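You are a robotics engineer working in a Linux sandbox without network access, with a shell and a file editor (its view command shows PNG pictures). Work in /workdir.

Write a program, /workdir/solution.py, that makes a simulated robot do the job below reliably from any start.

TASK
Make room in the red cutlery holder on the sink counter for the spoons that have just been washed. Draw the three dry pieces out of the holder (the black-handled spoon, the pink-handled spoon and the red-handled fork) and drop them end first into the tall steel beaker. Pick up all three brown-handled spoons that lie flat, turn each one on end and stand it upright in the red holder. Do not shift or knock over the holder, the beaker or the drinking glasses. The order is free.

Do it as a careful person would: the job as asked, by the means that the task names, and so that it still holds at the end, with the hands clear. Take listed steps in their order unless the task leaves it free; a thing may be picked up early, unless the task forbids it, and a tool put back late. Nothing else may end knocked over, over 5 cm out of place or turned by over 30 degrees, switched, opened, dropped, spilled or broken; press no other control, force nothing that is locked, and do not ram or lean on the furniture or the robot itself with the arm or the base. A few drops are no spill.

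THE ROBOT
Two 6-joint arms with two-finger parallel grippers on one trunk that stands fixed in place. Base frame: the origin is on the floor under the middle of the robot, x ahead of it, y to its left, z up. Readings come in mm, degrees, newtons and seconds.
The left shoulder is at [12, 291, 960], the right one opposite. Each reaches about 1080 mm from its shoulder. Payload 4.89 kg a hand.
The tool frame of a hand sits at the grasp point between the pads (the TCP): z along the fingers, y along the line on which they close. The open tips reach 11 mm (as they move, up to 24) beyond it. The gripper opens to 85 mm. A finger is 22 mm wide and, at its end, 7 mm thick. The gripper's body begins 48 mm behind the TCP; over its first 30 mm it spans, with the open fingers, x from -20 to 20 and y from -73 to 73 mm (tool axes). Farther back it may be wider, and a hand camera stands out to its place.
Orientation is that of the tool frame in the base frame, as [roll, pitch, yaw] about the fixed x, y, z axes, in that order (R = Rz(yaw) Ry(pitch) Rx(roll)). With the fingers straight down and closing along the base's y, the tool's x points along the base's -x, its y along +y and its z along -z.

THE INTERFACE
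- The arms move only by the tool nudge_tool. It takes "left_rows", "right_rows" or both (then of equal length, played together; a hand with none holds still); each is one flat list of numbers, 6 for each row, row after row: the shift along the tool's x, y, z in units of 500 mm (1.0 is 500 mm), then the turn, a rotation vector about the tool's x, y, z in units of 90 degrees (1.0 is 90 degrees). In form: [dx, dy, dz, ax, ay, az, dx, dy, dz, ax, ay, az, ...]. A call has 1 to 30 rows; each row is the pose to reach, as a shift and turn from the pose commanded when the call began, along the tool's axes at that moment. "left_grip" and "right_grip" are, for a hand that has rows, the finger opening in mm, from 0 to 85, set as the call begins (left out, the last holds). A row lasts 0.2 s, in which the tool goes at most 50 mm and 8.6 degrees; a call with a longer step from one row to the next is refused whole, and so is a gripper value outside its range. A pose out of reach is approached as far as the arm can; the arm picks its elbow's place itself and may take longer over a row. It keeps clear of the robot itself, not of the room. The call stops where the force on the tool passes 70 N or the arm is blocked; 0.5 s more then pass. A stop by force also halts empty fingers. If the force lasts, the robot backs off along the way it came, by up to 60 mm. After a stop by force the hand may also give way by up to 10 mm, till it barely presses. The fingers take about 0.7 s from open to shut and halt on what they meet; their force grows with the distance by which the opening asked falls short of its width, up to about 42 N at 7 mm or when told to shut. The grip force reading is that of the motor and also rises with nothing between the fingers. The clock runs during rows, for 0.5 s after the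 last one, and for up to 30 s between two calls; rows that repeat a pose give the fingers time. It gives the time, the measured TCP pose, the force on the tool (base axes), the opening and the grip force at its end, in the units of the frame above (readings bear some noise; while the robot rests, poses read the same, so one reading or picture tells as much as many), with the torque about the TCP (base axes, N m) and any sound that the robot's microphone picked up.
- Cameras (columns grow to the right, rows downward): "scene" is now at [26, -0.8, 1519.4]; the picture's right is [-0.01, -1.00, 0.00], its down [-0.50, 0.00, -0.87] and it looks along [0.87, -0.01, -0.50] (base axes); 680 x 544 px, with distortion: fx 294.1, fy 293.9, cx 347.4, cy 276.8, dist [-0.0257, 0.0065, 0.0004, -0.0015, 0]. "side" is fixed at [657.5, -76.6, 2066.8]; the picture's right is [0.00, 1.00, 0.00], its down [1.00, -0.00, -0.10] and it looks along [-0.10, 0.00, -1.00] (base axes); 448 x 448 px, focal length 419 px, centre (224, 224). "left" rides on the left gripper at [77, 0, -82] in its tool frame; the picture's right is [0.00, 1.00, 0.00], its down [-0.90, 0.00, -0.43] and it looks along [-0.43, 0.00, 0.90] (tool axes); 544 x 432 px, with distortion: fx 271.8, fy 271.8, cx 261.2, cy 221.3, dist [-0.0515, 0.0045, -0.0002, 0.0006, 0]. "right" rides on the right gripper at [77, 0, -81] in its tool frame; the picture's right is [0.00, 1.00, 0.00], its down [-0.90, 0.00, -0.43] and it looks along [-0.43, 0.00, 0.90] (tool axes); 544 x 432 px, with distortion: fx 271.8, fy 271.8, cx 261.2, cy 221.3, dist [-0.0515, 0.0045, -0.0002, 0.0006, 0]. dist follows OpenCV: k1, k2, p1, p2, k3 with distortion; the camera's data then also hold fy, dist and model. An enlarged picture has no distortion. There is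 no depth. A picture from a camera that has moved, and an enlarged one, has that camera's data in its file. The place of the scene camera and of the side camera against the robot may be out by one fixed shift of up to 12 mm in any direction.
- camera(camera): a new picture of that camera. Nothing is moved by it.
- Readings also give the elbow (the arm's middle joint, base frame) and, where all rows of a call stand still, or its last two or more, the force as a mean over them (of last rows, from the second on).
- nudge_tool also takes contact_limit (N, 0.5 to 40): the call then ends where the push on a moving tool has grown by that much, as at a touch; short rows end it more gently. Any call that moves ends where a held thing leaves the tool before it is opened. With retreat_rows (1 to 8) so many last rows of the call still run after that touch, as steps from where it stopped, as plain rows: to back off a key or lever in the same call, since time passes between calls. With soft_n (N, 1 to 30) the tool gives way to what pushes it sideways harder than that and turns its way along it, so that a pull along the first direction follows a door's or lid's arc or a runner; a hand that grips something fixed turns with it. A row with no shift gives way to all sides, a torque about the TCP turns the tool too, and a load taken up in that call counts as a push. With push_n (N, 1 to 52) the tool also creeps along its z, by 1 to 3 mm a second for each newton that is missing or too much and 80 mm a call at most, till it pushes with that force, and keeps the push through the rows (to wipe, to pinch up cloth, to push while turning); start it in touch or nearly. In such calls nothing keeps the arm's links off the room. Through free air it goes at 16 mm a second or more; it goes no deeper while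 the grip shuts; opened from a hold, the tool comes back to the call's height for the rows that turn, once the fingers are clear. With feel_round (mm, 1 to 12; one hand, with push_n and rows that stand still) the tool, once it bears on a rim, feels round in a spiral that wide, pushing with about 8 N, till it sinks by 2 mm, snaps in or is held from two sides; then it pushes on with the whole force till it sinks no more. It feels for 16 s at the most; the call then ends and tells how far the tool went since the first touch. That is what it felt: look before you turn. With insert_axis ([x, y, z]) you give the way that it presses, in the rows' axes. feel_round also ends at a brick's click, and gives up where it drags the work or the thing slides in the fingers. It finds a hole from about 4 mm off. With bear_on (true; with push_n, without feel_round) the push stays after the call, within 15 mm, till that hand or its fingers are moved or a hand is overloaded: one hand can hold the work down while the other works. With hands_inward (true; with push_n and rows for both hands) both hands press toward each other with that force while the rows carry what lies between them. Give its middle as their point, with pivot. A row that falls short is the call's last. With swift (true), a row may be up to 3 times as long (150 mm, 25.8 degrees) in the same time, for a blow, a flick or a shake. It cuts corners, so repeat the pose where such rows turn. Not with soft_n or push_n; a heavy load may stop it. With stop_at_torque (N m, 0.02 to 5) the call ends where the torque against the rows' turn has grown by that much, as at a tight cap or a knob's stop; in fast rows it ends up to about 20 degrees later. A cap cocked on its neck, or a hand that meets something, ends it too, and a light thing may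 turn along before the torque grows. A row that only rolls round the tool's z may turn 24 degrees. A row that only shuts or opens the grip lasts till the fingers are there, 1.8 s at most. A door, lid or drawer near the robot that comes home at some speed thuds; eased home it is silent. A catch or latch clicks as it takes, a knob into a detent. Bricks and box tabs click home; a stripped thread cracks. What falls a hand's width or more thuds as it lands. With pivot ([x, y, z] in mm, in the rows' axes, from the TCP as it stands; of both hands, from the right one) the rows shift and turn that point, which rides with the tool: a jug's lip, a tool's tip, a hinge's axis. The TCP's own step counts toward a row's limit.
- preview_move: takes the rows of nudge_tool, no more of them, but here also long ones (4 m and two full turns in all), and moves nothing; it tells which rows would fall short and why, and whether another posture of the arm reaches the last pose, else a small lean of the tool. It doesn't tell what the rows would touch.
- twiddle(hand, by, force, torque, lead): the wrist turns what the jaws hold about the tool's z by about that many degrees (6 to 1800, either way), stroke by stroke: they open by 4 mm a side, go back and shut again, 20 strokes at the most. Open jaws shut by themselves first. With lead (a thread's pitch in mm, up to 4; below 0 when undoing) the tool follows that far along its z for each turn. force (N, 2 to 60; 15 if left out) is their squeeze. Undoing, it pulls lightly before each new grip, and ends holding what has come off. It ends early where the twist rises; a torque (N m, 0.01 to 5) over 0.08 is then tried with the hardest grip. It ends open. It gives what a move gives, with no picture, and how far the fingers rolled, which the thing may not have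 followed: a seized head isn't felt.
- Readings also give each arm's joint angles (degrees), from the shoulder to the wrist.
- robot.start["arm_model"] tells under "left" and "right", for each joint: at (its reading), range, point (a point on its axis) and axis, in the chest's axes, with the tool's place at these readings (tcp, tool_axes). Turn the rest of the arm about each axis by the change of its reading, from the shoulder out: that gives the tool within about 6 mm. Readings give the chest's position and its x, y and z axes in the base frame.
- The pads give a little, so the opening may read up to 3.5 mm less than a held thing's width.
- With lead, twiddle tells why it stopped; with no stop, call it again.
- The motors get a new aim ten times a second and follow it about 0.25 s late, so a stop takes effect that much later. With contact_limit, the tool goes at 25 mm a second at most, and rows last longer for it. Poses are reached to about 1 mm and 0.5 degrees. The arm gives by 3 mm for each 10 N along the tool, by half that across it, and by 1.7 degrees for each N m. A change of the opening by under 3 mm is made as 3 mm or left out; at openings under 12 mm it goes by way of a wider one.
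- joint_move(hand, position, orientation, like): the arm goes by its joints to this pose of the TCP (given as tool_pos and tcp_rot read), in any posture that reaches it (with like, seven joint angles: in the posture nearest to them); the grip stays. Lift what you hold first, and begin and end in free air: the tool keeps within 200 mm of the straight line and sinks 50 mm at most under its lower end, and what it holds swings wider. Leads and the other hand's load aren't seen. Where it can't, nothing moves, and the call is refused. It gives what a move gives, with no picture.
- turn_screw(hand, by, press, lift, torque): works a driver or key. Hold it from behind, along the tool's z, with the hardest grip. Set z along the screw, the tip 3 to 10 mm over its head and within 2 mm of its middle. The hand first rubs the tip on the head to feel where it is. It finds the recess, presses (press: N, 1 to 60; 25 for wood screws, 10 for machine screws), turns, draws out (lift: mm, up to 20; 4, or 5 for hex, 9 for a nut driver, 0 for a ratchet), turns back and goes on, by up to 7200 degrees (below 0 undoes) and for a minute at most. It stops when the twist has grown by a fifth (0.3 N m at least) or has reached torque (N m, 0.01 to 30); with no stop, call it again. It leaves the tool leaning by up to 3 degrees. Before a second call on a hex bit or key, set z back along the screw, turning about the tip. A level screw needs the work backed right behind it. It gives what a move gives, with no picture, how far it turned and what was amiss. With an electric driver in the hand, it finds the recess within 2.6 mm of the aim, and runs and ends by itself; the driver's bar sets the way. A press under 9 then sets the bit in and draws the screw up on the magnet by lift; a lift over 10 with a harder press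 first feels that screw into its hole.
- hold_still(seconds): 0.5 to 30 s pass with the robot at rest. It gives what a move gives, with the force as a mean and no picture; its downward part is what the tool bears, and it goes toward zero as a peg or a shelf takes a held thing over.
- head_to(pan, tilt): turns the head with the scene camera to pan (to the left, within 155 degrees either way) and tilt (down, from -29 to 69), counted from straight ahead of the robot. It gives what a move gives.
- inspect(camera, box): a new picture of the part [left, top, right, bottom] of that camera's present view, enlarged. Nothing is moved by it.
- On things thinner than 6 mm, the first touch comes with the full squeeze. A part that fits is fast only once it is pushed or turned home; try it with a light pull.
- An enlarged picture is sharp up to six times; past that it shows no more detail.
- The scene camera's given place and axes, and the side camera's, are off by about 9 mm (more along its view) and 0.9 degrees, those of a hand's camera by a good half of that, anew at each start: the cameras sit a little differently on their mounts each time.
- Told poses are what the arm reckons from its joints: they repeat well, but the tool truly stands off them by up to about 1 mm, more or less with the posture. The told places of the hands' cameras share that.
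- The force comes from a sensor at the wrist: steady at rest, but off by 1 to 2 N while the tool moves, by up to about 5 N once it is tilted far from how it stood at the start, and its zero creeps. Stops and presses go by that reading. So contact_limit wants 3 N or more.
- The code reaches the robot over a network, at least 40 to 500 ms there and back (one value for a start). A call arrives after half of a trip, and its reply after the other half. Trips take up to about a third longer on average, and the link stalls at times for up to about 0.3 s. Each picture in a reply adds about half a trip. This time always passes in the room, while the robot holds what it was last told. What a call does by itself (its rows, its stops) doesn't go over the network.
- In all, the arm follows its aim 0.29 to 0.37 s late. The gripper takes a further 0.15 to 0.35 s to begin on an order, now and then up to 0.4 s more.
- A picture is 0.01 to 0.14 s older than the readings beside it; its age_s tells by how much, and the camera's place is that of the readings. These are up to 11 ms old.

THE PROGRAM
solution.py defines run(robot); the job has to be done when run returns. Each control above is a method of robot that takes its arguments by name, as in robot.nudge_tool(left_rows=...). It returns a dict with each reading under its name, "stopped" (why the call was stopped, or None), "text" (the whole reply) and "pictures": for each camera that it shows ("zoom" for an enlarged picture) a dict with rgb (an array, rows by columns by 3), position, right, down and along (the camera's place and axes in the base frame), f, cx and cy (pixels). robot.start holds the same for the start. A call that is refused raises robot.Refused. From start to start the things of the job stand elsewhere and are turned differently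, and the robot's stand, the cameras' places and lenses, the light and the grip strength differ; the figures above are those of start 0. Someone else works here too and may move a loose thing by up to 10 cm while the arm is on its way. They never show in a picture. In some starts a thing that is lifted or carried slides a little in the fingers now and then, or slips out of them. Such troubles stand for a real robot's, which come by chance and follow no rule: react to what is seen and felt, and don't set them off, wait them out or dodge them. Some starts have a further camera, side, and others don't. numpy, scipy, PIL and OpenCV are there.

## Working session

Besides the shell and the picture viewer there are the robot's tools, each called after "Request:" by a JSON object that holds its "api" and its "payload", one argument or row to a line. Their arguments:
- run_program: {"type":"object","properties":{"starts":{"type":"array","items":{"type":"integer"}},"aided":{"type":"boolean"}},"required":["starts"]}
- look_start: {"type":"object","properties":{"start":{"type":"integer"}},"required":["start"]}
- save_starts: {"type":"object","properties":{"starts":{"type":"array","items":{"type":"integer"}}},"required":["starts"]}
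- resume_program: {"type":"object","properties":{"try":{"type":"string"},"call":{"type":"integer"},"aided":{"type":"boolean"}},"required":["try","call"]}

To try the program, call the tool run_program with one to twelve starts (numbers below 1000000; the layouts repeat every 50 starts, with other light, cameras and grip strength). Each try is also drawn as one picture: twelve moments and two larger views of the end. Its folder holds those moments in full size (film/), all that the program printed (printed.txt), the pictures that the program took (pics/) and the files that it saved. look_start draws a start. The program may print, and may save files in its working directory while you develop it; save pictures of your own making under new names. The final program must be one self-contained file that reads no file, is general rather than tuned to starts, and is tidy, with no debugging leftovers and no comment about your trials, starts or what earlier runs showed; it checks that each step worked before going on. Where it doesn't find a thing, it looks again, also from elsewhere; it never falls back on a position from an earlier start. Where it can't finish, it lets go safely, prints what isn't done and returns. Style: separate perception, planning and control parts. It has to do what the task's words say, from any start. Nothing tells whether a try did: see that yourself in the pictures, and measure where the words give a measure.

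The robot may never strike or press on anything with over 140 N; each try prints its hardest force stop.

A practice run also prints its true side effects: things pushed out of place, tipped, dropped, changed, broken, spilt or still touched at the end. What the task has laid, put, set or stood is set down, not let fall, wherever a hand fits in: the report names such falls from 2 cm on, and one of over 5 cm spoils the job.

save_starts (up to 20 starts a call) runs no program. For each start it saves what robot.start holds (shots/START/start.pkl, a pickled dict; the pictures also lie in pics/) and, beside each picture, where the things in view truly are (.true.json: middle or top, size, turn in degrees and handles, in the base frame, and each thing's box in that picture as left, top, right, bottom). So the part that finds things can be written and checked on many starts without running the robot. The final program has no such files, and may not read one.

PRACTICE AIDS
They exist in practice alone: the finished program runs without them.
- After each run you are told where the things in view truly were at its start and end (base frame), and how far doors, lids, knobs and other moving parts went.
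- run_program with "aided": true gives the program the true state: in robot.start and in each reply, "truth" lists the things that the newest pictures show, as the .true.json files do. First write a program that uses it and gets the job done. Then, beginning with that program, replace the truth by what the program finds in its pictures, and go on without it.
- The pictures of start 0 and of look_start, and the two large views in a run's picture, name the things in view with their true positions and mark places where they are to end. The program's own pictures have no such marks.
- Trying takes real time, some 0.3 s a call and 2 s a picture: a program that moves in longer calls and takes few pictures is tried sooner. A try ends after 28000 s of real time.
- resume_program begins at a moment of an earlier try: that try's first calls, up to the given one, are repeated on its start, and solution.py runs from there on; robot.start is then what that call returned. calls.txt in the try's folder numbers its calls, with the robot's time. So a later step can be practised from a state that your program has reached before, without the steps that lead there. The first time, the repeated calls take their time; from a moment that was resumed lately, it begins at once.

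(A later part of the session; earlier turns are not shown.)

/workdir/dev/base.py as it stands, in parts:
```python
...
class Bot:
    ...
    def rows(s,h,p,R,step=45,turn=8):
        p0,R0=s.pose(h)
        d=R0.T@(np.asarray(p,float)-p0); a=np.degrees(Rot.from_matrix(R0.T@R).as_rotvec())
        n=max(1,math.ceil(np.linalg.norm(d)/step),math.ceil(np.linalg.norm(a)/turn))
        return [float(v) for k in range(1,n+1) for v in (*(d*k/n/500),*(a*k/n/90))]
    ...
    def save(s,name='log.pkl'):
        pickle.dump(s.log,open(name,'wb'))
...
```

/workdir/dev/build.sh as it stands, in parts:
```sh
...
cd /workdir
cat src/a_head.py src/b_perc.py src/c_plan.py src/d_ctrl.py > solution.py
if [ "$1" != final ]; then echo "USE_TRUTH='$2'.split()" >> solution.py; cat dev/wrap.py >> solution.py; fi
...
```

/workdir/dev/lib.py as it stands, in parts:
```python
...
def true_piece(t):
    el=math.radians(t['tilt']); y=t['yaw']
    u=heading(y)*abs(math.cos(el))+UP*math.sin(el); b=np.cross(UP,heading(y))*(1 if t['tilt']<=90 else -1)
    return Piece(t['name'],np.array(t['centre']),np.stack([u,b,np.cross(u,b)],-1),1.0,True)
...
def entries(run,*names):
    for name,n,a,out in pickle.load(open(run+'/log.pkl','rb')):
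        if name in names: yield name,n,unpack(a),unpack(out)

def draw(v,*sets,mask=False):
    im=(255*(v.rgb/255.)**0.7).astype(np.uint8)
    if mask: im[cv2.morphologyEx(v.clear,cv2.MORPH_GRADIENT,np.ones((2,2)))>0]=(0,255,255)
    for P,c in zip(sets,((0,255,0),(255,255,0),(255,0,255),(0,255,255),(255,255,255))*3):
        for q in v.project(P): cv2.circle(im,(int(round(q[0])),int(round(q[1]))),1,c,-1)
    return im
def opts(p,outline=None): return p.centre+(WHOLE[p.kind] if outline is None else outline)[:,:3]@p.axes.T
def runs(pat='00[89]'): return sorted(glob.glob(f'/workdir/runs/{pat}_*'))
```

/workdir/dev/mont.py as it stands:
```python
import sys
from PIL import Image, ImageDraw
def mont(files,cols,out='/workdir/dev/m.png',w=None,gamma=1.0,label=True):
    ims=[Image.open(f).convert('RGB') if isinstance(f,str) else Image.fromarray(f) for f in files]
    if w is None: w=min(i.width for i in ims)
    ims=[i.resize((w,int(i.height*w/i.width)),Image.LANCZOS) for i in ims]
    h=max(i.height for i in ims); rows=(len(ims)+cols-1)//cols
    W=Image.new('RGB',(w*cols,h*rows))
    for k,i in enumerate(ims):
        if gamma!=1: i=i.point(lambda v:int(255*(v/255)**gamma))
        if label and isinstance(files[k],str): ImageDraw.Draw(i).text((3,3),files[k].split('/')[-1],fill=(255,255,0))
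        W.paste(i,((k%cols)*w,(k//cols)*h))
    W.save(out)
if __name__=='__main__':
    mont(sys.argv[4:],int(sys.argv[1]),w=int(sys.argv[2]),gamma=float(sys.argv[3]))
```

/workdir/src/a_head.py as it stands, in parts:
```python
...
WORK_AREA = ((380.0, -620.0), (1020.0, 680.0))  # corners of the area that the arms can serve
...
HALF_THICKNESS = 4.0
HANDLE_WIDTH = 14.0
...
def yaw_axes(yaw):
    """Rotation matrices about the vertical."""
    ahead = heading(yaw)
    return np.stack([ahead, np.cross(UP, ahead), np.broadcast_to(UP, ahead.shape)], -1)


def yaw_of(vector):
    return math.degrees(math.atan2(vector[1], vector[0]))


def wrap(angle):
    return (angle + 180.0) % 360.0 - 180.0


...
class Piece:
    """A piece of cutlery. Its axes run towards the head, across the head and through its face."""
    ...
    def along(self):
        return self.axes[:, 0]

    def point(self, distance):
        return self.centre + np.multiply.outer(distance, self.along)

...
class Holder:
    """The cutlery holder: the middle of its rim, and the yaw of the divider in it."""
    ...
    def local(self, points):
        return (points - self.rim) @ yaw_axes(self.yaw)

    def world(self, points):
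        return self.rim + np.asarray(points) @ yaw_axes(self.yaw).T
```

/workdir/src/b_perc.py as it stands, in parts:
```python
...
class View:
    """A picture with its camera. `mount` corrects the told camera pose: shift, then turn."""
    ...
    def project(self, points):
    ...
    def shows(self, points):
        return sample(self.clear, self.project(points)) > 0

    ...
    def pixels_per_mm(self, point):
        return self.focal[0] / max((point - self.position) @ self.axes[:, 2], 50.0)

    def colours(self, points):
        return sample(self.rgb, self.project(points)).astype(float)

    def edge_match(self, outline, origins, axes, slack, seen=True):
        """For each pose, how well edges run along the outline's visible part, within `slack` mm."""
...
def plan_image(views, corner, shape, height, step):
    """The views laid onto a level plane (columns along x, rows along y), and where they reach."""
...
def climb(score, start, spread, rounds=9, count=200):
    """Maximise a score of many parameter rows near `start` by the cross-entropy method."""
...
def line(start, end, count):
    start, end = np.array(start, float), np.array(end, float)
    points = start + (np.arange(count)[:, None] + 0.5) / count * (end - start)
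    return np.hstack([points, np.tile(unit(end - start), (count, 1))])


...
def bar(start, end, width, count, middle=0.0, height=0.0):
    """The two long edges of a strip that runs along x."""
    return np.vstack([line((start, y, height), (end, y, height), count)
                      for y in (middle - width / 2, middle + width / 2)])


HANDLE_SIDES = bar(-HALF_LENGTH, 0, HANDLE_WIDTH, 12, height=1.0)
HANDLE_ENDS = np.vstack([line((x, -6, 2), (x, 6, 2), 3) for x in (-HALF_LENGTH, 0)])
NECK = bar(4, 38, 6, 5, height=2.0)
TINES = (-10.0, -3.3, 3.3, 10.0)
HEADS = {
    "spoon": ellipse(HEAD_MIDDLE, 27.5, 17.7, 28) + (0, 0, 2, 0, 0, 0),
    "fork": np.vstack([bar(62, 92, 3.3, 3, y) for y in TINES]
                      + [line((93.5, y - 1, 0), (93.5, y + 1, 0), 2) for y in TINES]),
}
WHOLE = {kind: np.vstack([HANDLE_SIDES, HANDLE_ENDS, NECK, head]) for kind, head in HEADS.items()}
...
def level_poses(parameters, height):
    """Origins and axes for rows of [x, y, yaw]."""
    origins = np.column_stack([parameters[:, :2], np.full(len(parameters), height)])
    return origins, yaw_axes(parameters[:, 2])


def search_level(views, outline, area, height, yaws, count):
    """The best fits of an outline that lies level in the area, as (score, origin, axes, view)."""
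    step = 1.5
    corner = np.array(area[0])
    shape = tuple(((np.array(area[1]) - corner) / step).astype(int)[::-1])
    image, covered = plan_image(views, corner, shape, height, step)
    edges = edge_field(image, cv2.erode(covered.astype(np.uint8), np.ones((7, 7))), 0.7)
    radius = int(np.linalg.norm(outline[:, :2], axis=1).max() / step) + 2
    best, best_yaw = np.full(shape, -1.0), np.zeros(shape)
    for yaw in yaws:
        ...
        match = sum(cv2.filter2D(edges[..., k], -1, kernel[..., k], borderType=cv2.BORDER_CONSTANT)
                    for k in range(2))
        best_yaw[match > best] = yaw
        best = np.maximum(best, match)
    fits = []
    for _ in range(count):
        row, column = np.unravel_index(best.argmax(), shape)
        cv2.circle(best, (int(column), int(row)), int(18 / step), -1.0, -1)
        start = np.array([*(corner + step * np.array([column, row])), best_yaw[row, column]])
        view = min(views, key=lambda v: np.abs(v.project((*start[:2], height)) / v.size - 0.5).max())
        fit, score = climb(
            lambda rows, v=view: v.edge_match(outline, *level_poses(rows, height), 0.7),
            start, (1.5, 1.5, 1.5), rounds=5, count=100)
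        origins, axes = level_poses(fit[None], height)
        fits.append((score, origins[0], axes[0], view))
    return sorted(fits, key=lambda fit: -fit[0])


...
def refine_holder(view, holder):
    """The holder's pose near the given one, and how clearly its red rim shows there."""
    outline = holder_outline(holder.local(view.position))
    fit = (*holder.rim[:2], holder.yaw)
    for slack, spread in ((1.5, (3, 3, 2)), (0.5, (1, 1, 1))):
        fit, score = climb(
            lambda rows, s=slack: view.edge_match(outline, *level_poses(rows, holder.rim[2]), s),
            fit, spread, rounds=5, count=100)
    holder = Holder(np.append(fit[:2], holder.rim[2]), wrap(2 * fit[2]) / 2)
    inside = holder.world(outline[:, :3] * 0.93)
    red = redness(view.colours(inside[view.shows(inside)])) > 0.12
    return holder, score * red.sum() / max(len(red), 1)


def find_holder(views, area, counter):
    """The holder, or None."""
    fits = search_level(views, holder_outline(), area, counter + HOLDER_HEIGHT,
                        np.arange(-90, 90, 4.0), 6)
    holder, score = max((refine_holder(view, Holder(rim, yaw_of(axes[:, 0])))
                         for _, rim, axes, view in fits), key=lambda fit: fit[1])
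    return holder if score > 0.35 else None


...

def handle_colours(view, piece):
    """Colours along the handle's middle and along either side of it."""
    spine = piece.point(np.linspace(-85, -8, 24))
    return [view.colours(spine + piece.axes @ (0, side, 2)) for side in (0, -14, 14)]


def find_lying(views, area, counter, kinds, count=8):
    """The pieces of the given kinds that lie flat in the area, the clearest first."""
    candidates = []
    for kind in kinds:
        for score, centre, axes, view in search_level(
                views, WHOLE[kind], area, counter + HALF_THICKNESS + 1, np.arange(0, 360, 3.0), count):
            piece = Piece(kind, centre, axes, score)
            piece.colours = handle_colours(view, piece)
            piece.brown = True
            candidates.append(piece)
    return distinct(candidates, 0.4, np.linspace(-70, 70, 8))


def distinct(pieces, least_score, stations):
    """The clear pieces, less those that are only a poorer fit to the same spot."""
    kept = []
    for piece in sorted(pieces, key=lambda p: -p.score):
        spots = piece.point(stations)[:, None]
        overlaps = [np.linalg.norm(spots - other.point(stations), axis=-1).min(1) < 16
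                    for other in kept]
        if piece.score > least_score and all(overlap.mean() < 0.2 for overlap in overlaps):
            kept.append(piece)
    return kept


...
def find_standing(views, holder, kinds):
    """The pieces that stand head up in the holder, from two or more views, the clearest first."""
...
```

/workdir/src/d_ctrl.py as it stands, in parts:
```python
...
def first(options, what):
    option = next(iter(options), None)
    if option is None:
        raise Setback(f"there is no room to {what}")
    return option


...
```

View /workdir/dev/m.png

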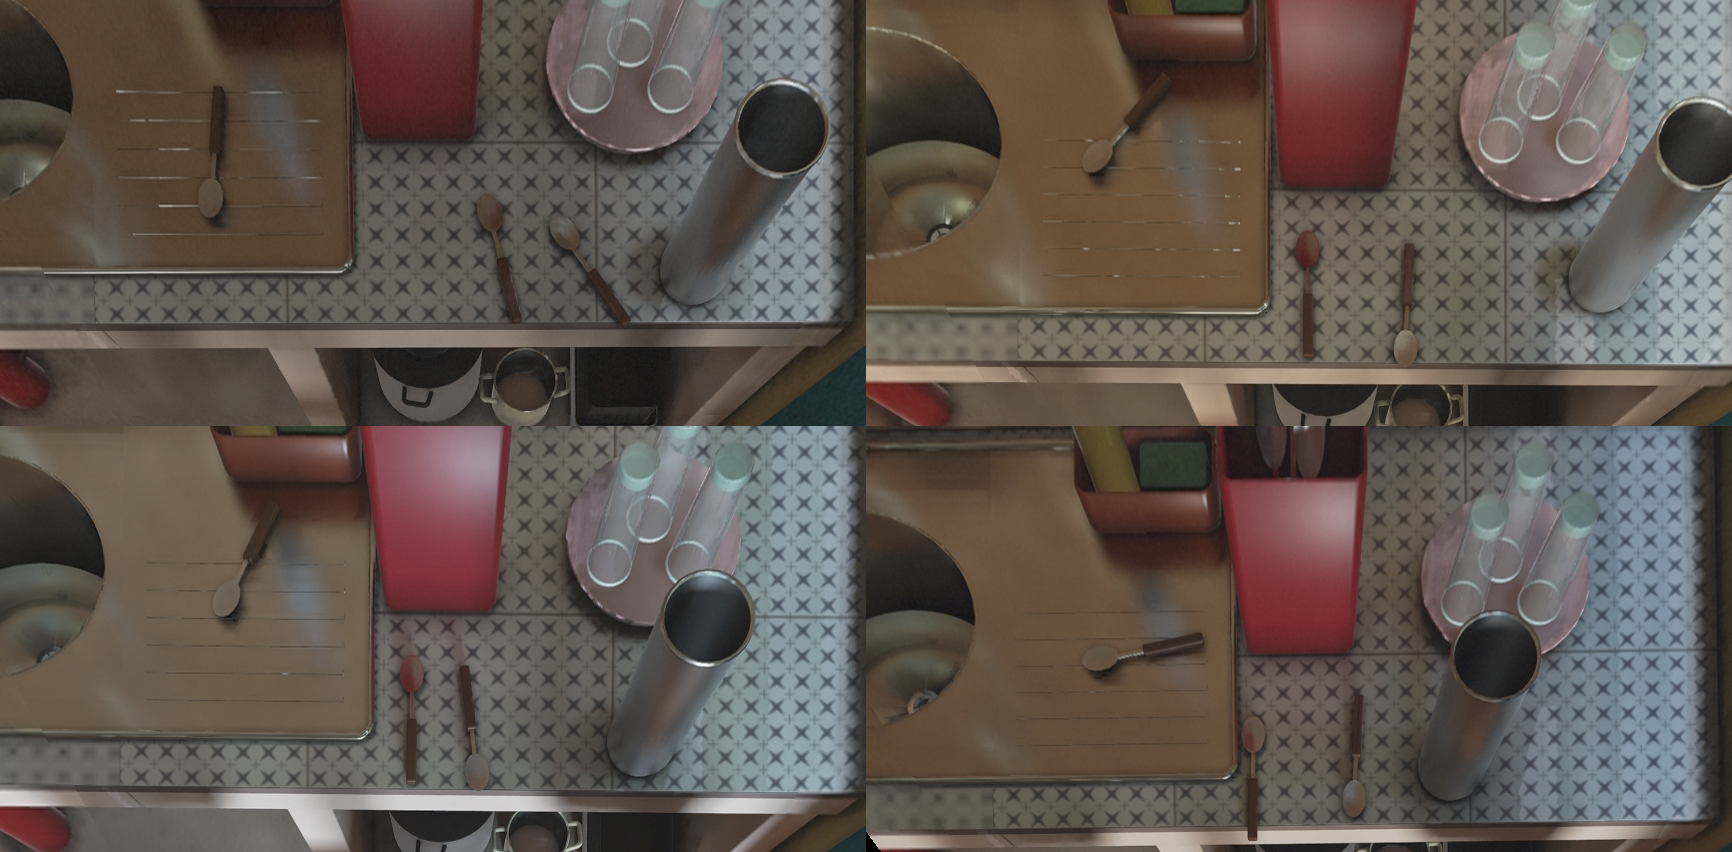

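```bash
cd /workdir && python3 - <<'E'
p='src/b_perc.py'; s=open(p).read()
a=s.index("def handle_colours"); b=s.index("def distinct(")
s=s[:a]+'''def judge_handle(view, piece):
    """How much the handle looks like a plain bar unlike its surroundings, and if it is brown."""
    inner, outer = (
        np.log(view.colours(points[view.shows(points)]) + 8)
        for points in (piece.centre + part[:, :3] @ piece.axes.T for part in (HANDLE_CORE, HANDLE_HALO)))
    if min(len(inner), len(outer)) < 12:
        return 0.0, False
    colour = np.median(inner, axis=0)
    plain = np.linalg.norm(inner - colour, axis=1)
    unlike = np.linalg.norm(outer - colour, axis=1)
    return (unlike[:, None] > plain + 0.12).mean(), 0.16 < colour[0] - colour[1] < 0.55


def find_lying(views, area, counter, kinds, count=8):
    """The pieces of the given kinds that lie flat in the area, the clearest first."""
    candidates = []
    for kind in kinds:
        outline = np.vstack([WHOLE[kind], PAST_ENDS])
        for score, centre, axes, view in search_level(
                views, outline, area, counter + HALF_THICKNESS + 1, np.arange(0, 360, 3.0), count):
            piece = Piece(kind, centre, axes)
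            solidity, piece.brown = judge_handle(view, piece)
            piece.score = solidity * score * len(outline) / len(WHOLE[kind])
            candidates.append(piece)
    return distinct(candidates, LYING_MIN, np.linspace(-70, 70, 8))
LYING_MIN=0.1


'''+s[b:]
s=s.replace("NECK = bar(","""HANDLE_CORE = bar(-88, -4, 5, 20, height=3.0)
HANDLE_HALO = np.vstack([bar(-90, 0, 26, 14), bar(-125, -98, 4, 5), bar(6, 25, 16, 2)])
PAST_ENDS = np.vstack([bar(-135, -100, HANDLE_WIDTH, 5), bar(100, 130, 9, 4)])[:, [0, 1, 2, 4, 3, 5]]
NECK = bar(""")
open(p,'w').write(s)
E
cd dev && cat > t9.py <<'E'
from lib import *
R=runs(sys.argv[1])[int(sys.argv[2])::2]
for run in R:
    counter=920; T={0:[],1:[]}; F={0:[0],1:[0]}; C=[]
    for n,k,a,out in entries(run,'find_lying','calibrate'):
        if n=='calibrate':
            if out: counter=out[1]
            continue
        V=a[0]; kind=0 if len(V)>1 else 1 if V[0].hand_opening>80 else 2
        if kind==2: continue
        P=find_lying(V,a[1],counter,['spoon'],10 if kind==0 else 4)
        mid=(np.array(a[1][0])+a[1][1])/2
        want=out if kind==0 else [min(out,key=lambda p:np.linalg.norm(p.centre[:2]-mid))]
        for t in want:
            f=[p for p in P if np.linalg.norm((p.centre-t.centre)[:2])<35]
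            if not f: print('MISS',run[-8:],k,kind); continue
            p=f[0]; e=(p.point(74)-t.point(74))@t.axes; T[kind].append(p.score)
            v=min(V,key=lambda v:np.abs(v.project(p.centre)/v.size-.5).max()); c=np.median(np.log(v.colours(opts(p,HANDLE_CORE))+8),0); C.append(c[0]-c[1])
            if np.abs(e[:2]).max()>(3 if kind else 40): print('BAD',run[-8:],k,e)
        F[kind]+=[p.score for p in P if all(np.linalg.norm((p.centre-t.centre)[:2])>35 for t in out)]
    print(run[-8:],*[f'{min(T[k]+[1]):.2f}/{max(F[k]):.2f}' for k in (0,1)],f'{min(C):.2f} {max(C):.2f}')
E
export OMP_NUM_THREADS=1; python3 t9.py '00[89]' 0 & python3 t9.py '00[89]' 1; wait
```

```text
8_start0 0.59/0.59 0.62/0.26 0.30 0.36
MISS 9_start1 6 0
9_start1 0.61/0.48 0.59/0.45 0.04 0.31
_start13 0.56/0.51 0.57/0.34 0.22 0.35
9_start2 0.64/0.57 0.71/0.36 0.26 0.37
9_start5 0.63/0.58 0.62/0.25 0.12 0.37
9_start7 0.33/0.66 1.00/0.00 0.19 0.32
8_start3 0.57/0.55 0.65/0.35 0.22 0.44
_start11 0.28/0.47 0.62/0.33 0.15 0.29
_start15 0.64/0.65 0.62/0.32 0.18 0.35
9_start4 0.55/0.41 0.64/0.22 0.10 0.24
9_start6 0.70/0.55 0.60/0.30 0.16 0.31
9_start9 0.32/0.50 0.67/0.39 0.28 0.38
```

```bash
cd /workdir/dev && cat > t6.py <<'E'
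from lib import *
ims=[]
for run in ('009_start1','009_start9','009_start7','009_start11'):
    n,k,a,out=next(entries('/workdir/runs/'+run,'find_lying'))
    im,c=plan_image(a[0],np.array(WORK_AREA[0]),(866,426),925,1.5)
    im=np.ascontiguousarray(im.transpose(1,0,2)[::-1,::-1])
    for p in find_lying(a[0],a[1],920,['spoon'],10):
        Q=(opts(p)[:,:2]-WORK_AREA[0])/1.5
        for q in Q: cv2.circle(im,(int(865-q[1]),int(425-q[0])),1,(0,255,0),-1)
        cv2.putText(im,f'{p.score:.2f}',(int(865-q[1]),int(425-q[0])-12),0,.5,(255,255,0))
    ims.append(im)
mont(ims,2,gamma=0.7)
E
python3 t6.py
```

```text
(no output)
```

View /workdir/dev/m.png

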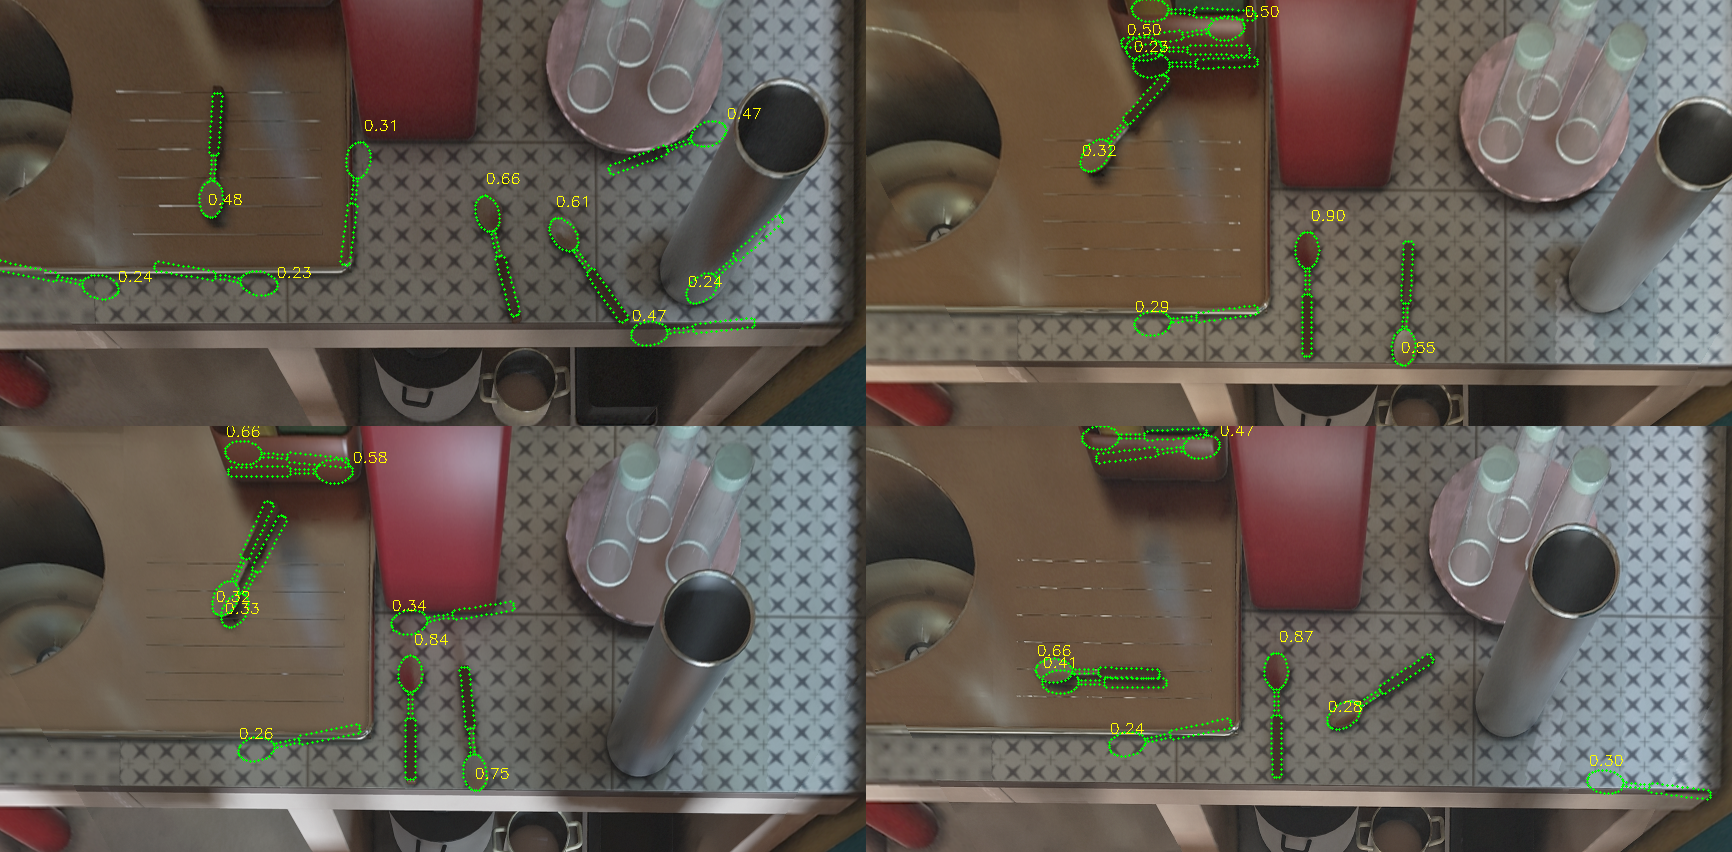

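```bash
cd /workdir/dev && cat > t10.py <<'E'
from lib import *
R=runs(sys.argv[1])[int(sys.argv[2])::2]; D=[]
H=HEADS['spoon']
PARTS=[HANDLE_SIDES[:12],HANDLE_SIDES[12:],HANDLE_ENDS[:3],HANDLE_ENDS[3:],NECK,H[np.abs(H[:,1])>14],H[(np.abs(H[:,1])<=14)&(H[:,0]>66)],H[(np.abs(H[:,1])<=14)&(H[:,0]<66)],PAST_ENDS]
def go(V,area,counter,truth,kind,count):
    for s,c,ax,v in search_level(V,np.vstack([WHOLE['spoon'],PAST_ENDS]),area,counter+5,np.arange(0,360,3.),count):
        def poses(r):
            o,a=level_poses(r,c[2]); return o,a*r[:,3,None,None]
        f,s=climb(lambda r:v.edge_match(np.vstack([WHOLE['spoon'],HANDLE_ENDS]),*poses(r),.7)-((r[:,3]-1)/.3)**2,(c[0],c[1],yaw_of(ax[:,0]),1),(2,2,2,.03),rounds=6,count=150)
        o,a=poses(f[None]); p=Piece('spoon',o[0],a[0])
        if v.shows(opts(p)).mean()<.9: continue
        i,h=[np.log(v.colours(opts(p,x))+8) for x in (HANDLE_CORE,HANDLE_HALO)]; m=np.median(i,0)
        d=min([np.linalg.norm((p.centre-t.centre)[:2])+2*abs(wrap(yaw_of(p.along)-yaw_of(t.along))) for t in truth]+[999])
        D.append([kind,d,s,*[v.edge_match(x,o,a,.7)[0] for x in PARTS],judge_handle(v,p)[0],np.linalg.norm(i-m,axis=1).mean(),np.percentile((h-m).mean(1),25),m[0]-m[1],m[2]-m[1],f[3]])
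for run in R:
    counter=920
    for n,k,a,out in entries(run,'find_lying','calibrate'):
        if n=='calibrate':
            if out:
                counter=out[1]
                for p in a[0][::2]:
                    go([View(p,out[0])],((420,-400),(1020,550)),counter,[true_piece(t) for t in p['truth'] if t['name']=='spoon' and t['centre'][2]<940],2,6)
            continue
        V=a[0]; kind=0 if len(V)>1 else 1 if V[0].hand_opening>80 else 3
        if kind<3: go(V,a[1],counter,out,kind,16 if kind==0 else 5)
np.save(f'ly{sys.argv[2]}.npy',np.array(D))
E
export OMP_NUM_THREADS=1; python3 t10.py '00[89]' 0 & python3 t10.py '00[89]' 1; wait
cat > t11.py <<'E'
import numpy as np
from scipy.optimize import minimize
np.set_printoptions(precision=2,suppress=True,linewidth=200)
D=np.vstack([np.load(f'ly{k}.npy') for k in (0,1)])
T=D[:,1]<np.where(D[:,0]==0,48,8); F=D[:,1]>70
print('s L R butt nend neck hside htip hbase past solid rough dark rg bg scale')
for k in range(3):
    m=D[:,0]==k; print(k,(T&m).sum(),(F&m).sum()); print(np.percentile(D[T&m,2:],[5,50],axis=0)); print(np.percentile(D[F&m,2:],[50,95],axis=0))
X=D[T|F,3:15]; y=T[T|F]*2-1
w=minimize(lambda w:np.logaddexp(0,-y*(X@w[1:]+w[0])).sum()+.1*(w[1:]**2).sum(),np.zeros(13)).x
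z=X@w[1:]+w[0]; print(w); print(np.sort(z[y>0])[:14],np.sort(z[y<0])[-8:])
E
python3 t11.py
```

```text
s L R butt nend neck hside htip hbase past solid rough dark rg bg scale
0 43 148
[[ 0.37  0.54  0.5   0.03 -0.42  0.07  0.26  0.24  0.03 -0.09  0.74  0.04 -0.18  0.17 -0.26  0.97]
 [ 0.65  0.81  0.83  0.7   0.49  0.5   0.65  0.76  0.52  0.1   0.97  0.1   0.45  0.3  -0.19  0.99]]
[[ 0.48  0.73  0.7   0.41 -0.52  0.74  0.58  0.45  0.28  0.13  0.6   0.32 -0.12  0.21 -0.12  1.  ]
 [ 0.6   0.9   0.91  0.82  0.3   0.92  0.96  0.71  0.56  0.47  0.84  0.79  0.27  0.61  0.07  1.03]]
1 54 131
[[ 0.6   0.4   0.52  0.37  0.16  0.57  0.56  0.45  0.43 -0.23  0.91  0.04  0.1   0.14 -0.22  0.98]
 [ 0.72  0.72  0.68  0.83  0.48  0.78  0.85  0.78  0.74  0.    0.99  0.09  0.41  0.27 -0.15  0.99]]
[[ 0.33  0.51  0.6   0.05 -0.4   0.49  0.38  0.3   0.2   0.07  0.5   0.39 -0.14  0.13 -0.15  1.  ]
 [ 0.41  0.79  0.85  0.77  0.45  0.83  0.63  0.67  0.5   0.27  0.83  0.82  0.42  0.53  0.    1.02]]
2 105 268
[[ 0.61  0.48  0.49  0.11  0.41  0.49  0.43  0.15  0.38 -0.16  0.78  0.05  0.09  0.17 -0.25  0.97]
 [ 0.74  0.79  0.83  0.86  0.74  0.8   0.8   0.78  0.67  0.09  0.99  0.1   0.4   0.27 -0.18  0.99]]
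[[ 0.43  0.72  0.69  0.3  -0.44  0.63  0.49  0.41  0.26  0.12  0.63  0.31 -0.08  0.12 -0.09  1.  ]
 [ 0.53  0.95  0.93  0.86  0.41  0.89  0.82  0.71  0.56  0.47  0.95  0.85  0.7   0.56  0.06  1.03]]
[-9.47 -0.4  -0.13  1.36  2.91  2.28  0.93  3.03  3.    0.75  4.57 -3.07  2.06]
[-6.57 -3.47 -3.28 -3.26 -3.21 -2.92 -1.52 -1.5  -1.46 -0.45 -0.18 -0.14  0.06  0.44] [-0.42 -0.1  -0.    0.61  0.62  1.08  1.11  1.37]
```

```bash
cd /workdir && python3 - <<'E'
p='src/b_perc.py'; s=open(p).read()
s=s.replace('''PAST_ENDS = np.vstack([bar(-135, -100, HANDLE_WIDTH, 5), bar(100, 130, 9, 4)])[:, [0, 1, 2, 4, 3, 5]]
''','')
s=s.replace("HANDLE_WIDTH, 12, height=1.0)","HANDLE_WIDTH, 9, height=1.0)").replace("line((x, -6, 2), (x, 6, 2), 3)","line((x, -6, 2), (x, 6, 2), 6)").replace("bar(4, 38, 6, 5, height=2.0)","bar(4, 38, 6, 4, height=2.0)")
s=s.replace('''        outline = np.vstack([WHOLE[kind], PAST_ENDS])
''','').replace("views, outline, area, counter + HALF_THICKNESS","views, WHOLE[kind], area, counter + HALF_THICKNESS").replace("solidity * score * len(outline) / len(WHOLE[kind])","solidity * score")
s=s.replace('''    """Origins and axes for rows of [x, y, yaw]."""
    origins = np.column_stack([parameters[:, :2], np.full(len(parameters), height)])
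    return origins, yaw_axes(parameters[:, 2])
''','''    """Origins and axes for rows of [x, y, yaw, apparent scale]."""
    origins = np.column_stack([parameters[:, :2], np.full(len(parameters), height)])
    return origins, yaw_axes(parameters[:, 2]) * parameters[:, 3, None, None]


def refine_level(view, outline, origin, yaw, play):
    """The best fit of a level outline within a few times `play`, as (score, origin, yaw)."""
    def score(rows, slack):
        return view.edge_match(outline, *level_poses(rows, origin[2]), slack) - 12 * (rows[:, 3] - 1) ** 2

    fit = (*origin[:2], yaw, 1.0)
    fit, _ = climb(lambda rows: score(rows, 1.3), fit, (play, play, 2, 0.025), rounds=4, count=150)
    fit, best = climb(lambda rows: score(rows, 0.5), fit, (1, 1, 1, 0.012), rounds=5, count=120)
    return best, np.append(fit[:2], origin[2]), fit[2]
''')
a=s.index("        start = np.array([*(corner + step"); b=s.index("    return sorted(fits")
s=s[:a]+'''        origin = np.append(corner + step * np.array([column, row]), height)
        view = min(views, key=lambda v, o=origin: np.abs(v.project(o) / v.size - 0.5).max())
        fits.append((*refine_level(view, outline, origin, best_yaw[row, column], 2.0), view))
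'''+s[b:]
s=s.replace("as (score, origin, axes, view)","as (score, origin, yaw, view)")
a=s.index("    fit = (*holder.rim[:2], holder.yaw)"); b=s.index("    inside = holder.world(")
s=s[:a]+'''    score, rim, yaw = refine_level(view, outline, holder.rim, holder.yaw, 3.0)
    holder = Holder(rim, wrap(2 * yaw) / 2)
'''+s[b:]
s=s.replace('''Holder(rim, yaw_of(axes[:, 0])))
                         for _, rim, axes, view in fits)''','''Holder(rim, yaw))
                         for _, rim, yaw, view in fits)''')
s=s.replace("for score, centre, axes, view in search_level(","for score, centre, yaw, view in search_level(").replace("piece = Piece(kind, centre, axes)","piece = Piece(kind, centre, yaw_axes(yaw))")
open(p,'w').write(s)
E
cd dev; sed -i 's/\[:2\])<35\]/[:2])<45]/; s/\[:2\])>35 for/[:2])>45 for/' t9.py; export OMP_NUM_THREADS=1; python3 t9.py '00[89]' 0 & python3 t9.py '00[89]' 1; wait
```

```text
8_start0 0.45/0.48 0.69/0.21 0.29 0.36
MISS 9_start1 6 0
9_start1 0.57/0.54 0.67/0.44 0.07 0.33
_start13 0.63/0.48 0.63/0.30 0.21 0.35
9_start2 0.53/0.47 0.74/0.16 0.25 0.37
9_start5 0.64/0.42 0.67/0.24 0.10 0.37
9_start7 0.35/0.36 1.00/0.00 0.26 0.32
8_start3 0.47/0.45 0.79/0.45 0.21 0.44
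_start11 0.34/0.38 0.70/0.24 0.18 0.27
_start15 0.51/0.39 0.65/0.36 0.19 0.35
9_start4 0.51/0.45 0.75/0.32 0.08 0.24
9_start6 0.67/0.37 0.68/0.21 0.16 0.33
9_start9 0.38/0.42 0.77/0.32 0.27 0.38
```

```bash
cd /workdir/dev && cat > t6.py <<'E'
from lib import *
ims=[]
for run in ('008_start0','009_start9','009_start7','009_start11'):
    n,k,a,out=next(entries('/workdir/runs/'+run,'find_lying'))
    for p in find_lying(a[0],a[1],920,['spoon'],10)[2:6]:
        v=min(a[0],key=lambda v:np.abs(v.project(p.centre)/v.size-.5).max())
        im=draw(v,opts(p)[::2]); q=v.project(p.centre); r=int(110*v.pixels_per_mm(p.centre))
        im=cv2.resize(cv2.getRectSubPix(im,(2*r,int(1.5*r)),tuple(map(float,q))),(400,300))
        cv2.putText(im,f'{p.score:.2f} {judge_handle(v,p)[0]:.2f}',(5,20),0,.6,(255,255,0)); ims.append(im)
mont(ims,4)
E
python3 t6.py
```

```text
(no output)
```

View /workdir/dev/m.png

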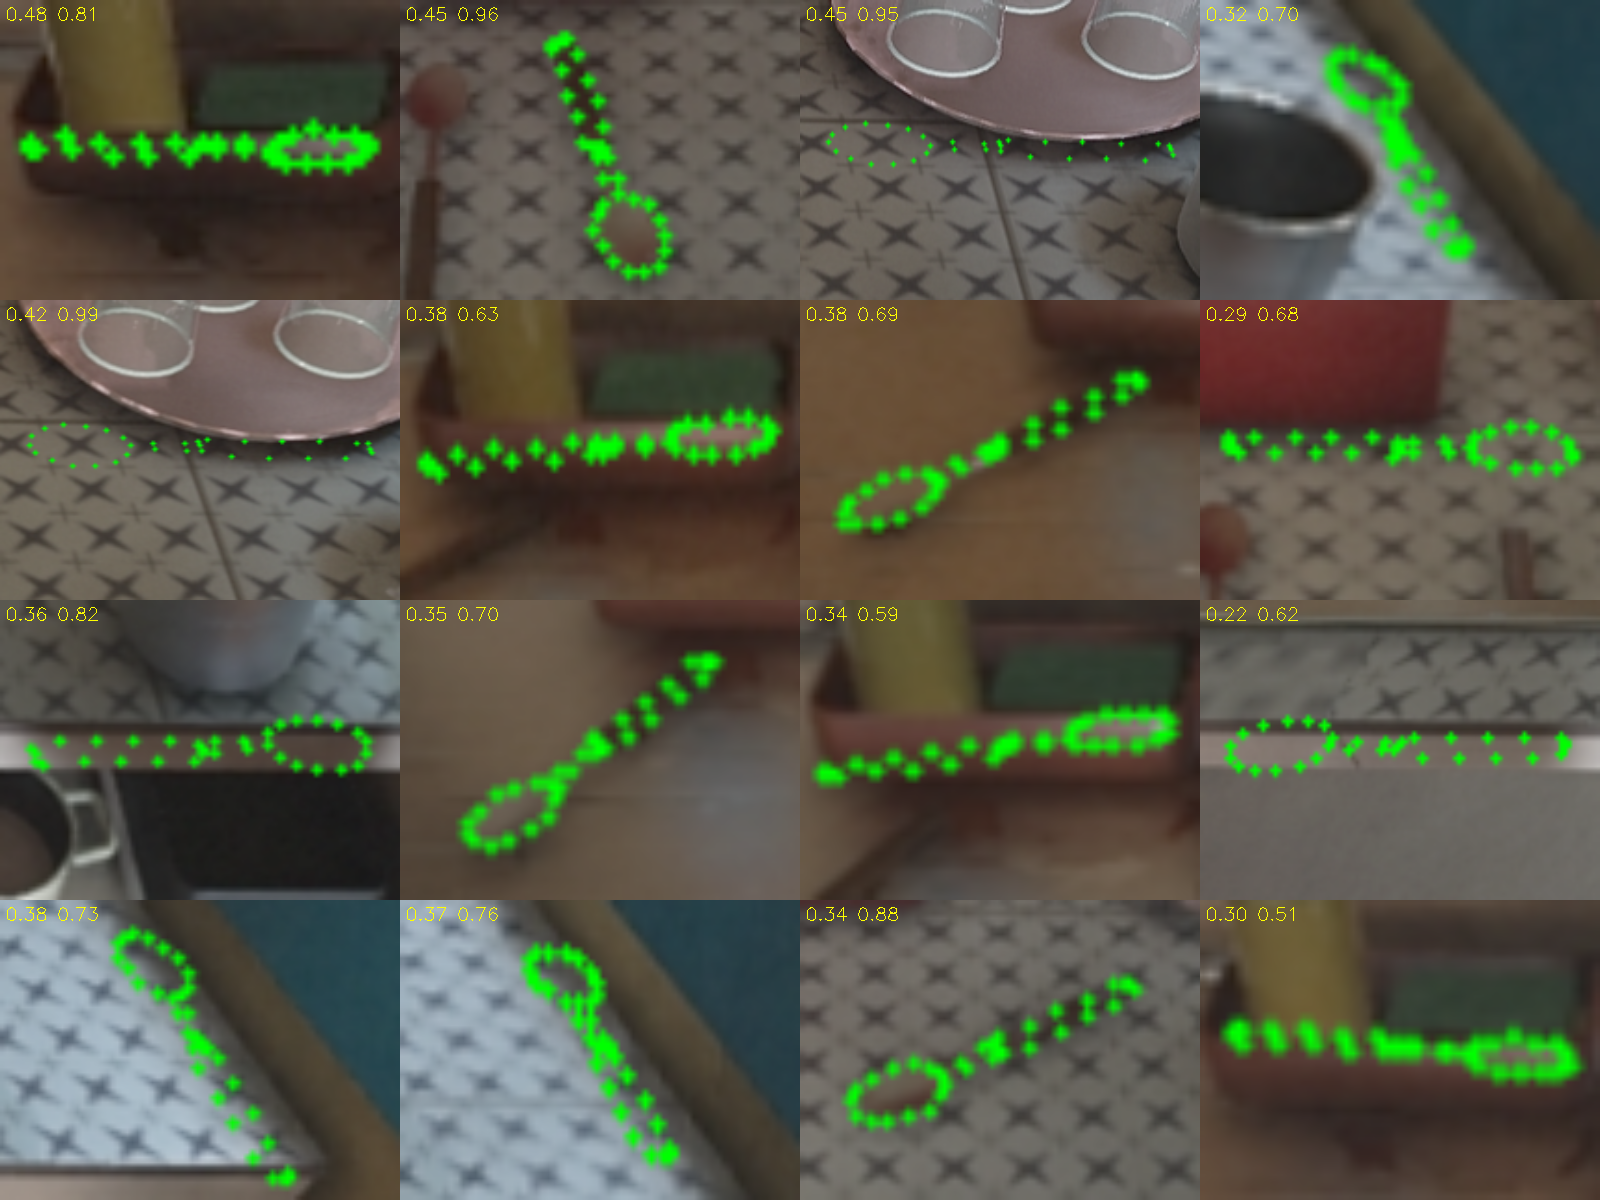

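```bash
cd /workdir && python3 - <<'E'
p='src/b_perc.py'; s=open(p).read()
s=s.replace('''        view = min(views, key=lambda v, o=origin: np.abs(v.project(o) / v.size - 0.5).max())
        fits.append((*refine_level(view, outline, origin, best_yaw[row, column], 2.0), view))
''','''        yaw = best_yaw[row, column]
        view = clearest(views, origin + outline[:, :3] @ yaw_axes(yaw).T)
        fits.append((*refine_level(view, outline, origin, yaw, 2.0), view))
''')
s=s.replace('''def search_level(''','''def clearest(views, points):
    """The view that shows the points most fully and in most detail."""
    return max(views, key=lambda view: view.shows(points).mean() ** 4 * view.pixels_per_mm(points[0]))


def search_level(''')
open(p,'w').write(s)
E
cd dev; sed -i 's/<45\]/<55]/; s/>45 for/>55 for/; s/v=min(V,key=lambda v:np.abs(v.project(p.centre)\/v.size-.5).max())/v=clearest(V,opts(p))/' t9.py; export OMP_NUM_THREADS=1; python3 t9.py '00[89]' 0 & python3 t9.py '00[89]' 1; wait
```

```text
8_start0 0.76/0.49 0.69/0.21 0.29 0.39
BAD 9_start1 6 [-19.4 -46.6  -2. ]
9_start1 0.54/0.41 0.67/0.44 0.07 0.33
_start13 0.71/0.48 0.63/0.30 0.21 0.35
9_start2 0.68/0.51 0.74/0.16 0.25 0.39
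9_start5 0.66/0.54 0.67/0.24 0.10 0.38
9_start7 0.67/0.44 1.00/0.00 0.28 0.33
8_start3 0.71/0.42 0.79/0.45 0.21 0.45
_start11 0.59/0.53 0.70/0.18 0.20 0.30
_start15 0.63/0.41 0.65/0.36 0.19 0.36
9_start4 0.67/0.45 0.75/0.32 0.11 0.24
9_start6 0.74/0.40 0.68/0.21 0.16 0.32
9_start9 0.74/0.43 0.77/0.32 0.29 0.42
```

```bash
cd /workdir/dev && cat > t12.py <<'E'
from lib import *
R=runs(sys.argv[1])[int(sys.argv[2])::2]
def atrim(p,h): return p.point((h.rim[2]+2-p.centre[2])/p.along[2])
for run in R:
    for n,k,a,out in entries(run,'find_standing'):
        V,h,kinds=a; t0=time.time()
        truth=[true_piece(t) for t in {tuple(t['centre']):t for v in V for t in v.truth if t['name'] in('spoon','fork') and (abs(h.local(np.array(t['centre'])))<(50,82,110)).all()}.values()]
        P=find_standing(V,h,kinds); o=[]; used=[]
        for t in truth:
            f=[p for p in P if p.kind==t.kind and np.linalg.norm(atrim(p,h)-atrim(t,h))<9]
            if not f: o.append('MISS'+t.kind); continue
            p=f[0]; used.append(p); e=atrim(p,h)-atrim(t,h)
            o.append(f"{p.kind[0]}{p.score:.2f}({e[0]:.1f},{e[1]:.1f} a{np.degrees(np.arccos(p.along@t.along)):.0f} s{wrap(2*(yaw_of(p.axes[:,1])-90))/2:.0f})")
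        print(run[-8:],k,*o,'|',*[f"{p.kind[0]}{p.score:.2f}" for p in P if p not in used][:3],round(time.time()-t0))
E
export OMP_NUM_THREADS=1; python3 t12.py '00[89]' 0 > o0.txt & python3 t12.py '00[89]' 1 > o1.txt; wait; cat o0.txt o1.txt
```

```text
8_start0 22 s0.86(-0.4,-0.1 a0 s-1) MISSfork s0.90(-1.0,-1.0 a0 s15) | f0.71 f0.60 f0.52 3
8_start0 44 f0.92(1.6,-0.3 a1 s5) s0.89(-2.1,-1.2 a1 s15) | f0.73 s0.60 f0.52 3
8_start0 66 f0.91(0.8,-0.5 a0 s4) | f0.71 f0.55 2
9_start1 22 s0.84(1.3,0.1 a2 s-2) MISSfork s0.90(1.2,-0.1 a3 s15) | f0.56 f0.54 f0.52 3
9_start1 44 f0.85(0.7,0.6 a6 s2) s0.91(-0.3,-0.3 a2 s13) | f0.54 f0.52 s0.44 3
9_start1 66 f0.81(-1.2,0.4 a2 s8) | f0.53 2
_start13 22 s0.83(1.2,-0.6 a2 s-3) MISSfork s0.84(0.0,0.0 a1 s12) | f0.54 f0.54 f0.54 3
_start13 44 MISSfork s0.84(-0.1,0.4 a1 s16) | f0.87 f0.78 f0.54 3
_start13 66 f0.94(1.8,-0.6 a5 s5) | f0.54 2
9_start2 22 s0.87(0.6,-0.4 a1 s-2) MISSfork s0.92(0.8,-0.1 a2 s13) | f0.67 f0.55 s0.45 3
9_start2 44 f0.91(2.3,-0.3 a5 s7) s0.92(0.8,0.3 a1 s18) | f0.62 f0.55 f0.54 3
9_start2 66 f0.92(1.5,-0.3 a5 s6) | f0.55 f0.54 f0.53 2
9_start5 22 s0.86(-0.4,-0.1 a1 s-4) MISSfork s0.91(-0.4,-0.6 a1 s14) | f0.55 f0.54 f0.54 4
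9_start5 44 f0.92(0.7,0.3 a2 s6) s0.92(-0.8,-0.7 a1 s15) | f0.55 s0.44 s0.44 4
9_start5 66 f0.91(1.0,0.2 a3 s4) | f0.55 2
9_start7 22 s0.84(1.1,1.1 a2 s-6) MISSfork s0.83(1.5,1.5 a3 s16) | f0.56 f0.55 4
9_start7 44 f0.84(1.3,1.1 a6 s9) s0.84(2.9,1.4 a4 s12) | f0.54 s0.41 s0.39 4
9_start7 66 f0.87(0.8,1.6 a6 s8) | 2
8_start3 22 s0.87(0.3,-0.9 a1 s-5) MISSfork s0.92(-0.2,-0.4 a1 s14) | f0.65 f0.55 f0.54 3
8_start3 44 f0.90(0.9,-0.2 a3 s4) s0.91(-0.6,-0.2 a1 s13) | f0.64 f0.55 f0.54 3
8_start3 66 f0.90(2.2,-0.3 a4 s3) | f0.60 f0.55 f0.54 2
_start11 22 s0.86(1.0,-1.3 a2 s-5) MISSfork s0.91(0.8,-1.3 a2 s14) | f0.65 f0.57 f0.54 3
_start11 44 f0.91(1.4,-0.7 a5 s7) s0.91(0.0,-1.7 a2 s12) | f0.62 f0.54 s0.43 3
_start11 66 f0.89(1.8,-0.8 a5 s4) | f0.54 2
_start15 22 s0.84(0.4,1.6 a1 s-1) MISSfork s0.90(-1.0,0.8 a1 s13) | f0.55 f0.54 f0.54 3
_start15 44 f0.91(0.8,1.6 a4 s5) s0.90(-0.6,1.0 a1 s16) | f0.55 f0.54 f0.53 3
_start15 66 f0.88(1.9,1.4 a1 s5) | f0.54 f0.53 2
9_start4 22 s0.85(-1.2,-0.2 a1 s-5) MISSfork s0.91(0.1,-0.5 a1 s16) | f0.59 f0.54 f0.53 3
9_start4 44 f0.87(1.4,0.3 a5 s7) s0.91(-0.2,-0.7 a1 s11) | f0.61 f0.54 3
9_start4 66 f0.84(0.7,0.3 a4 s5) | f0.54 2
9_start6 22 s0.85(0.0,0.0 a1 s-1) MISSfork s0.87(1.5,0.6 a2 s14) | f0.67 f0.55 s0.43 3
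9_start6 44 f0.90(0.8,-0.1 a1 s0) s0.88(-1.1,0.1 a0 s15) | f0.66 s0.60 f0.56 4
9_start6 66 f0.89(0.5,0.2 a0 s4) | f0.55 2
9_start9 22 s0.87(-1.2,0.2 a0 s-1) MISSfork s0.93(-1.7,0.1 a0 s13) | f0.67 f0.65 f0.64 4
9_start9 44 f0.89(2.0,0.1 a4 s3) s0.93(-1.6,0.0 a1 s14) | f0.64 f0.63 f0.58 4
9_start9 66 f0.89(1.6,-0.0 a3 s4) | f0.60 f0.58 2
```

```bash
cd /workdir/dev && cat > t6.py <<'E'
from lib import *
ims=[]
for run in ('008_start0','009_start9','009_start13'):
    n,k,a,out=list(entries('/workdir/runs/'+run,'find_standing'))[2]
    p=out[0]
    for v in a[0]:
        r,c=np.indices((700,260)); P=p.centre+((100-r/7)[...,None]*p.along)+((130-c)/7)[...,None]*p.axes[:,1]
        im=cv2.remap(v.rgb,v.project(P).astype(np.float32),None,cv2.INTER_CUBIC); im=(255*(im/255.)**.5).astype(np.uint8)
        for s in range(0,100,10): cv2.putText(im,f'_{s}',(0,(100-s)*7),0,.4,(255,255,0))
        for s in (-10,0,10): cv2.line(im,(130+s*7,0),(130+s*7,15),(0,255,0))
        ims.append(im)
mont(ims,6)
E
python3 t6.py
```

```text
(no output)
```

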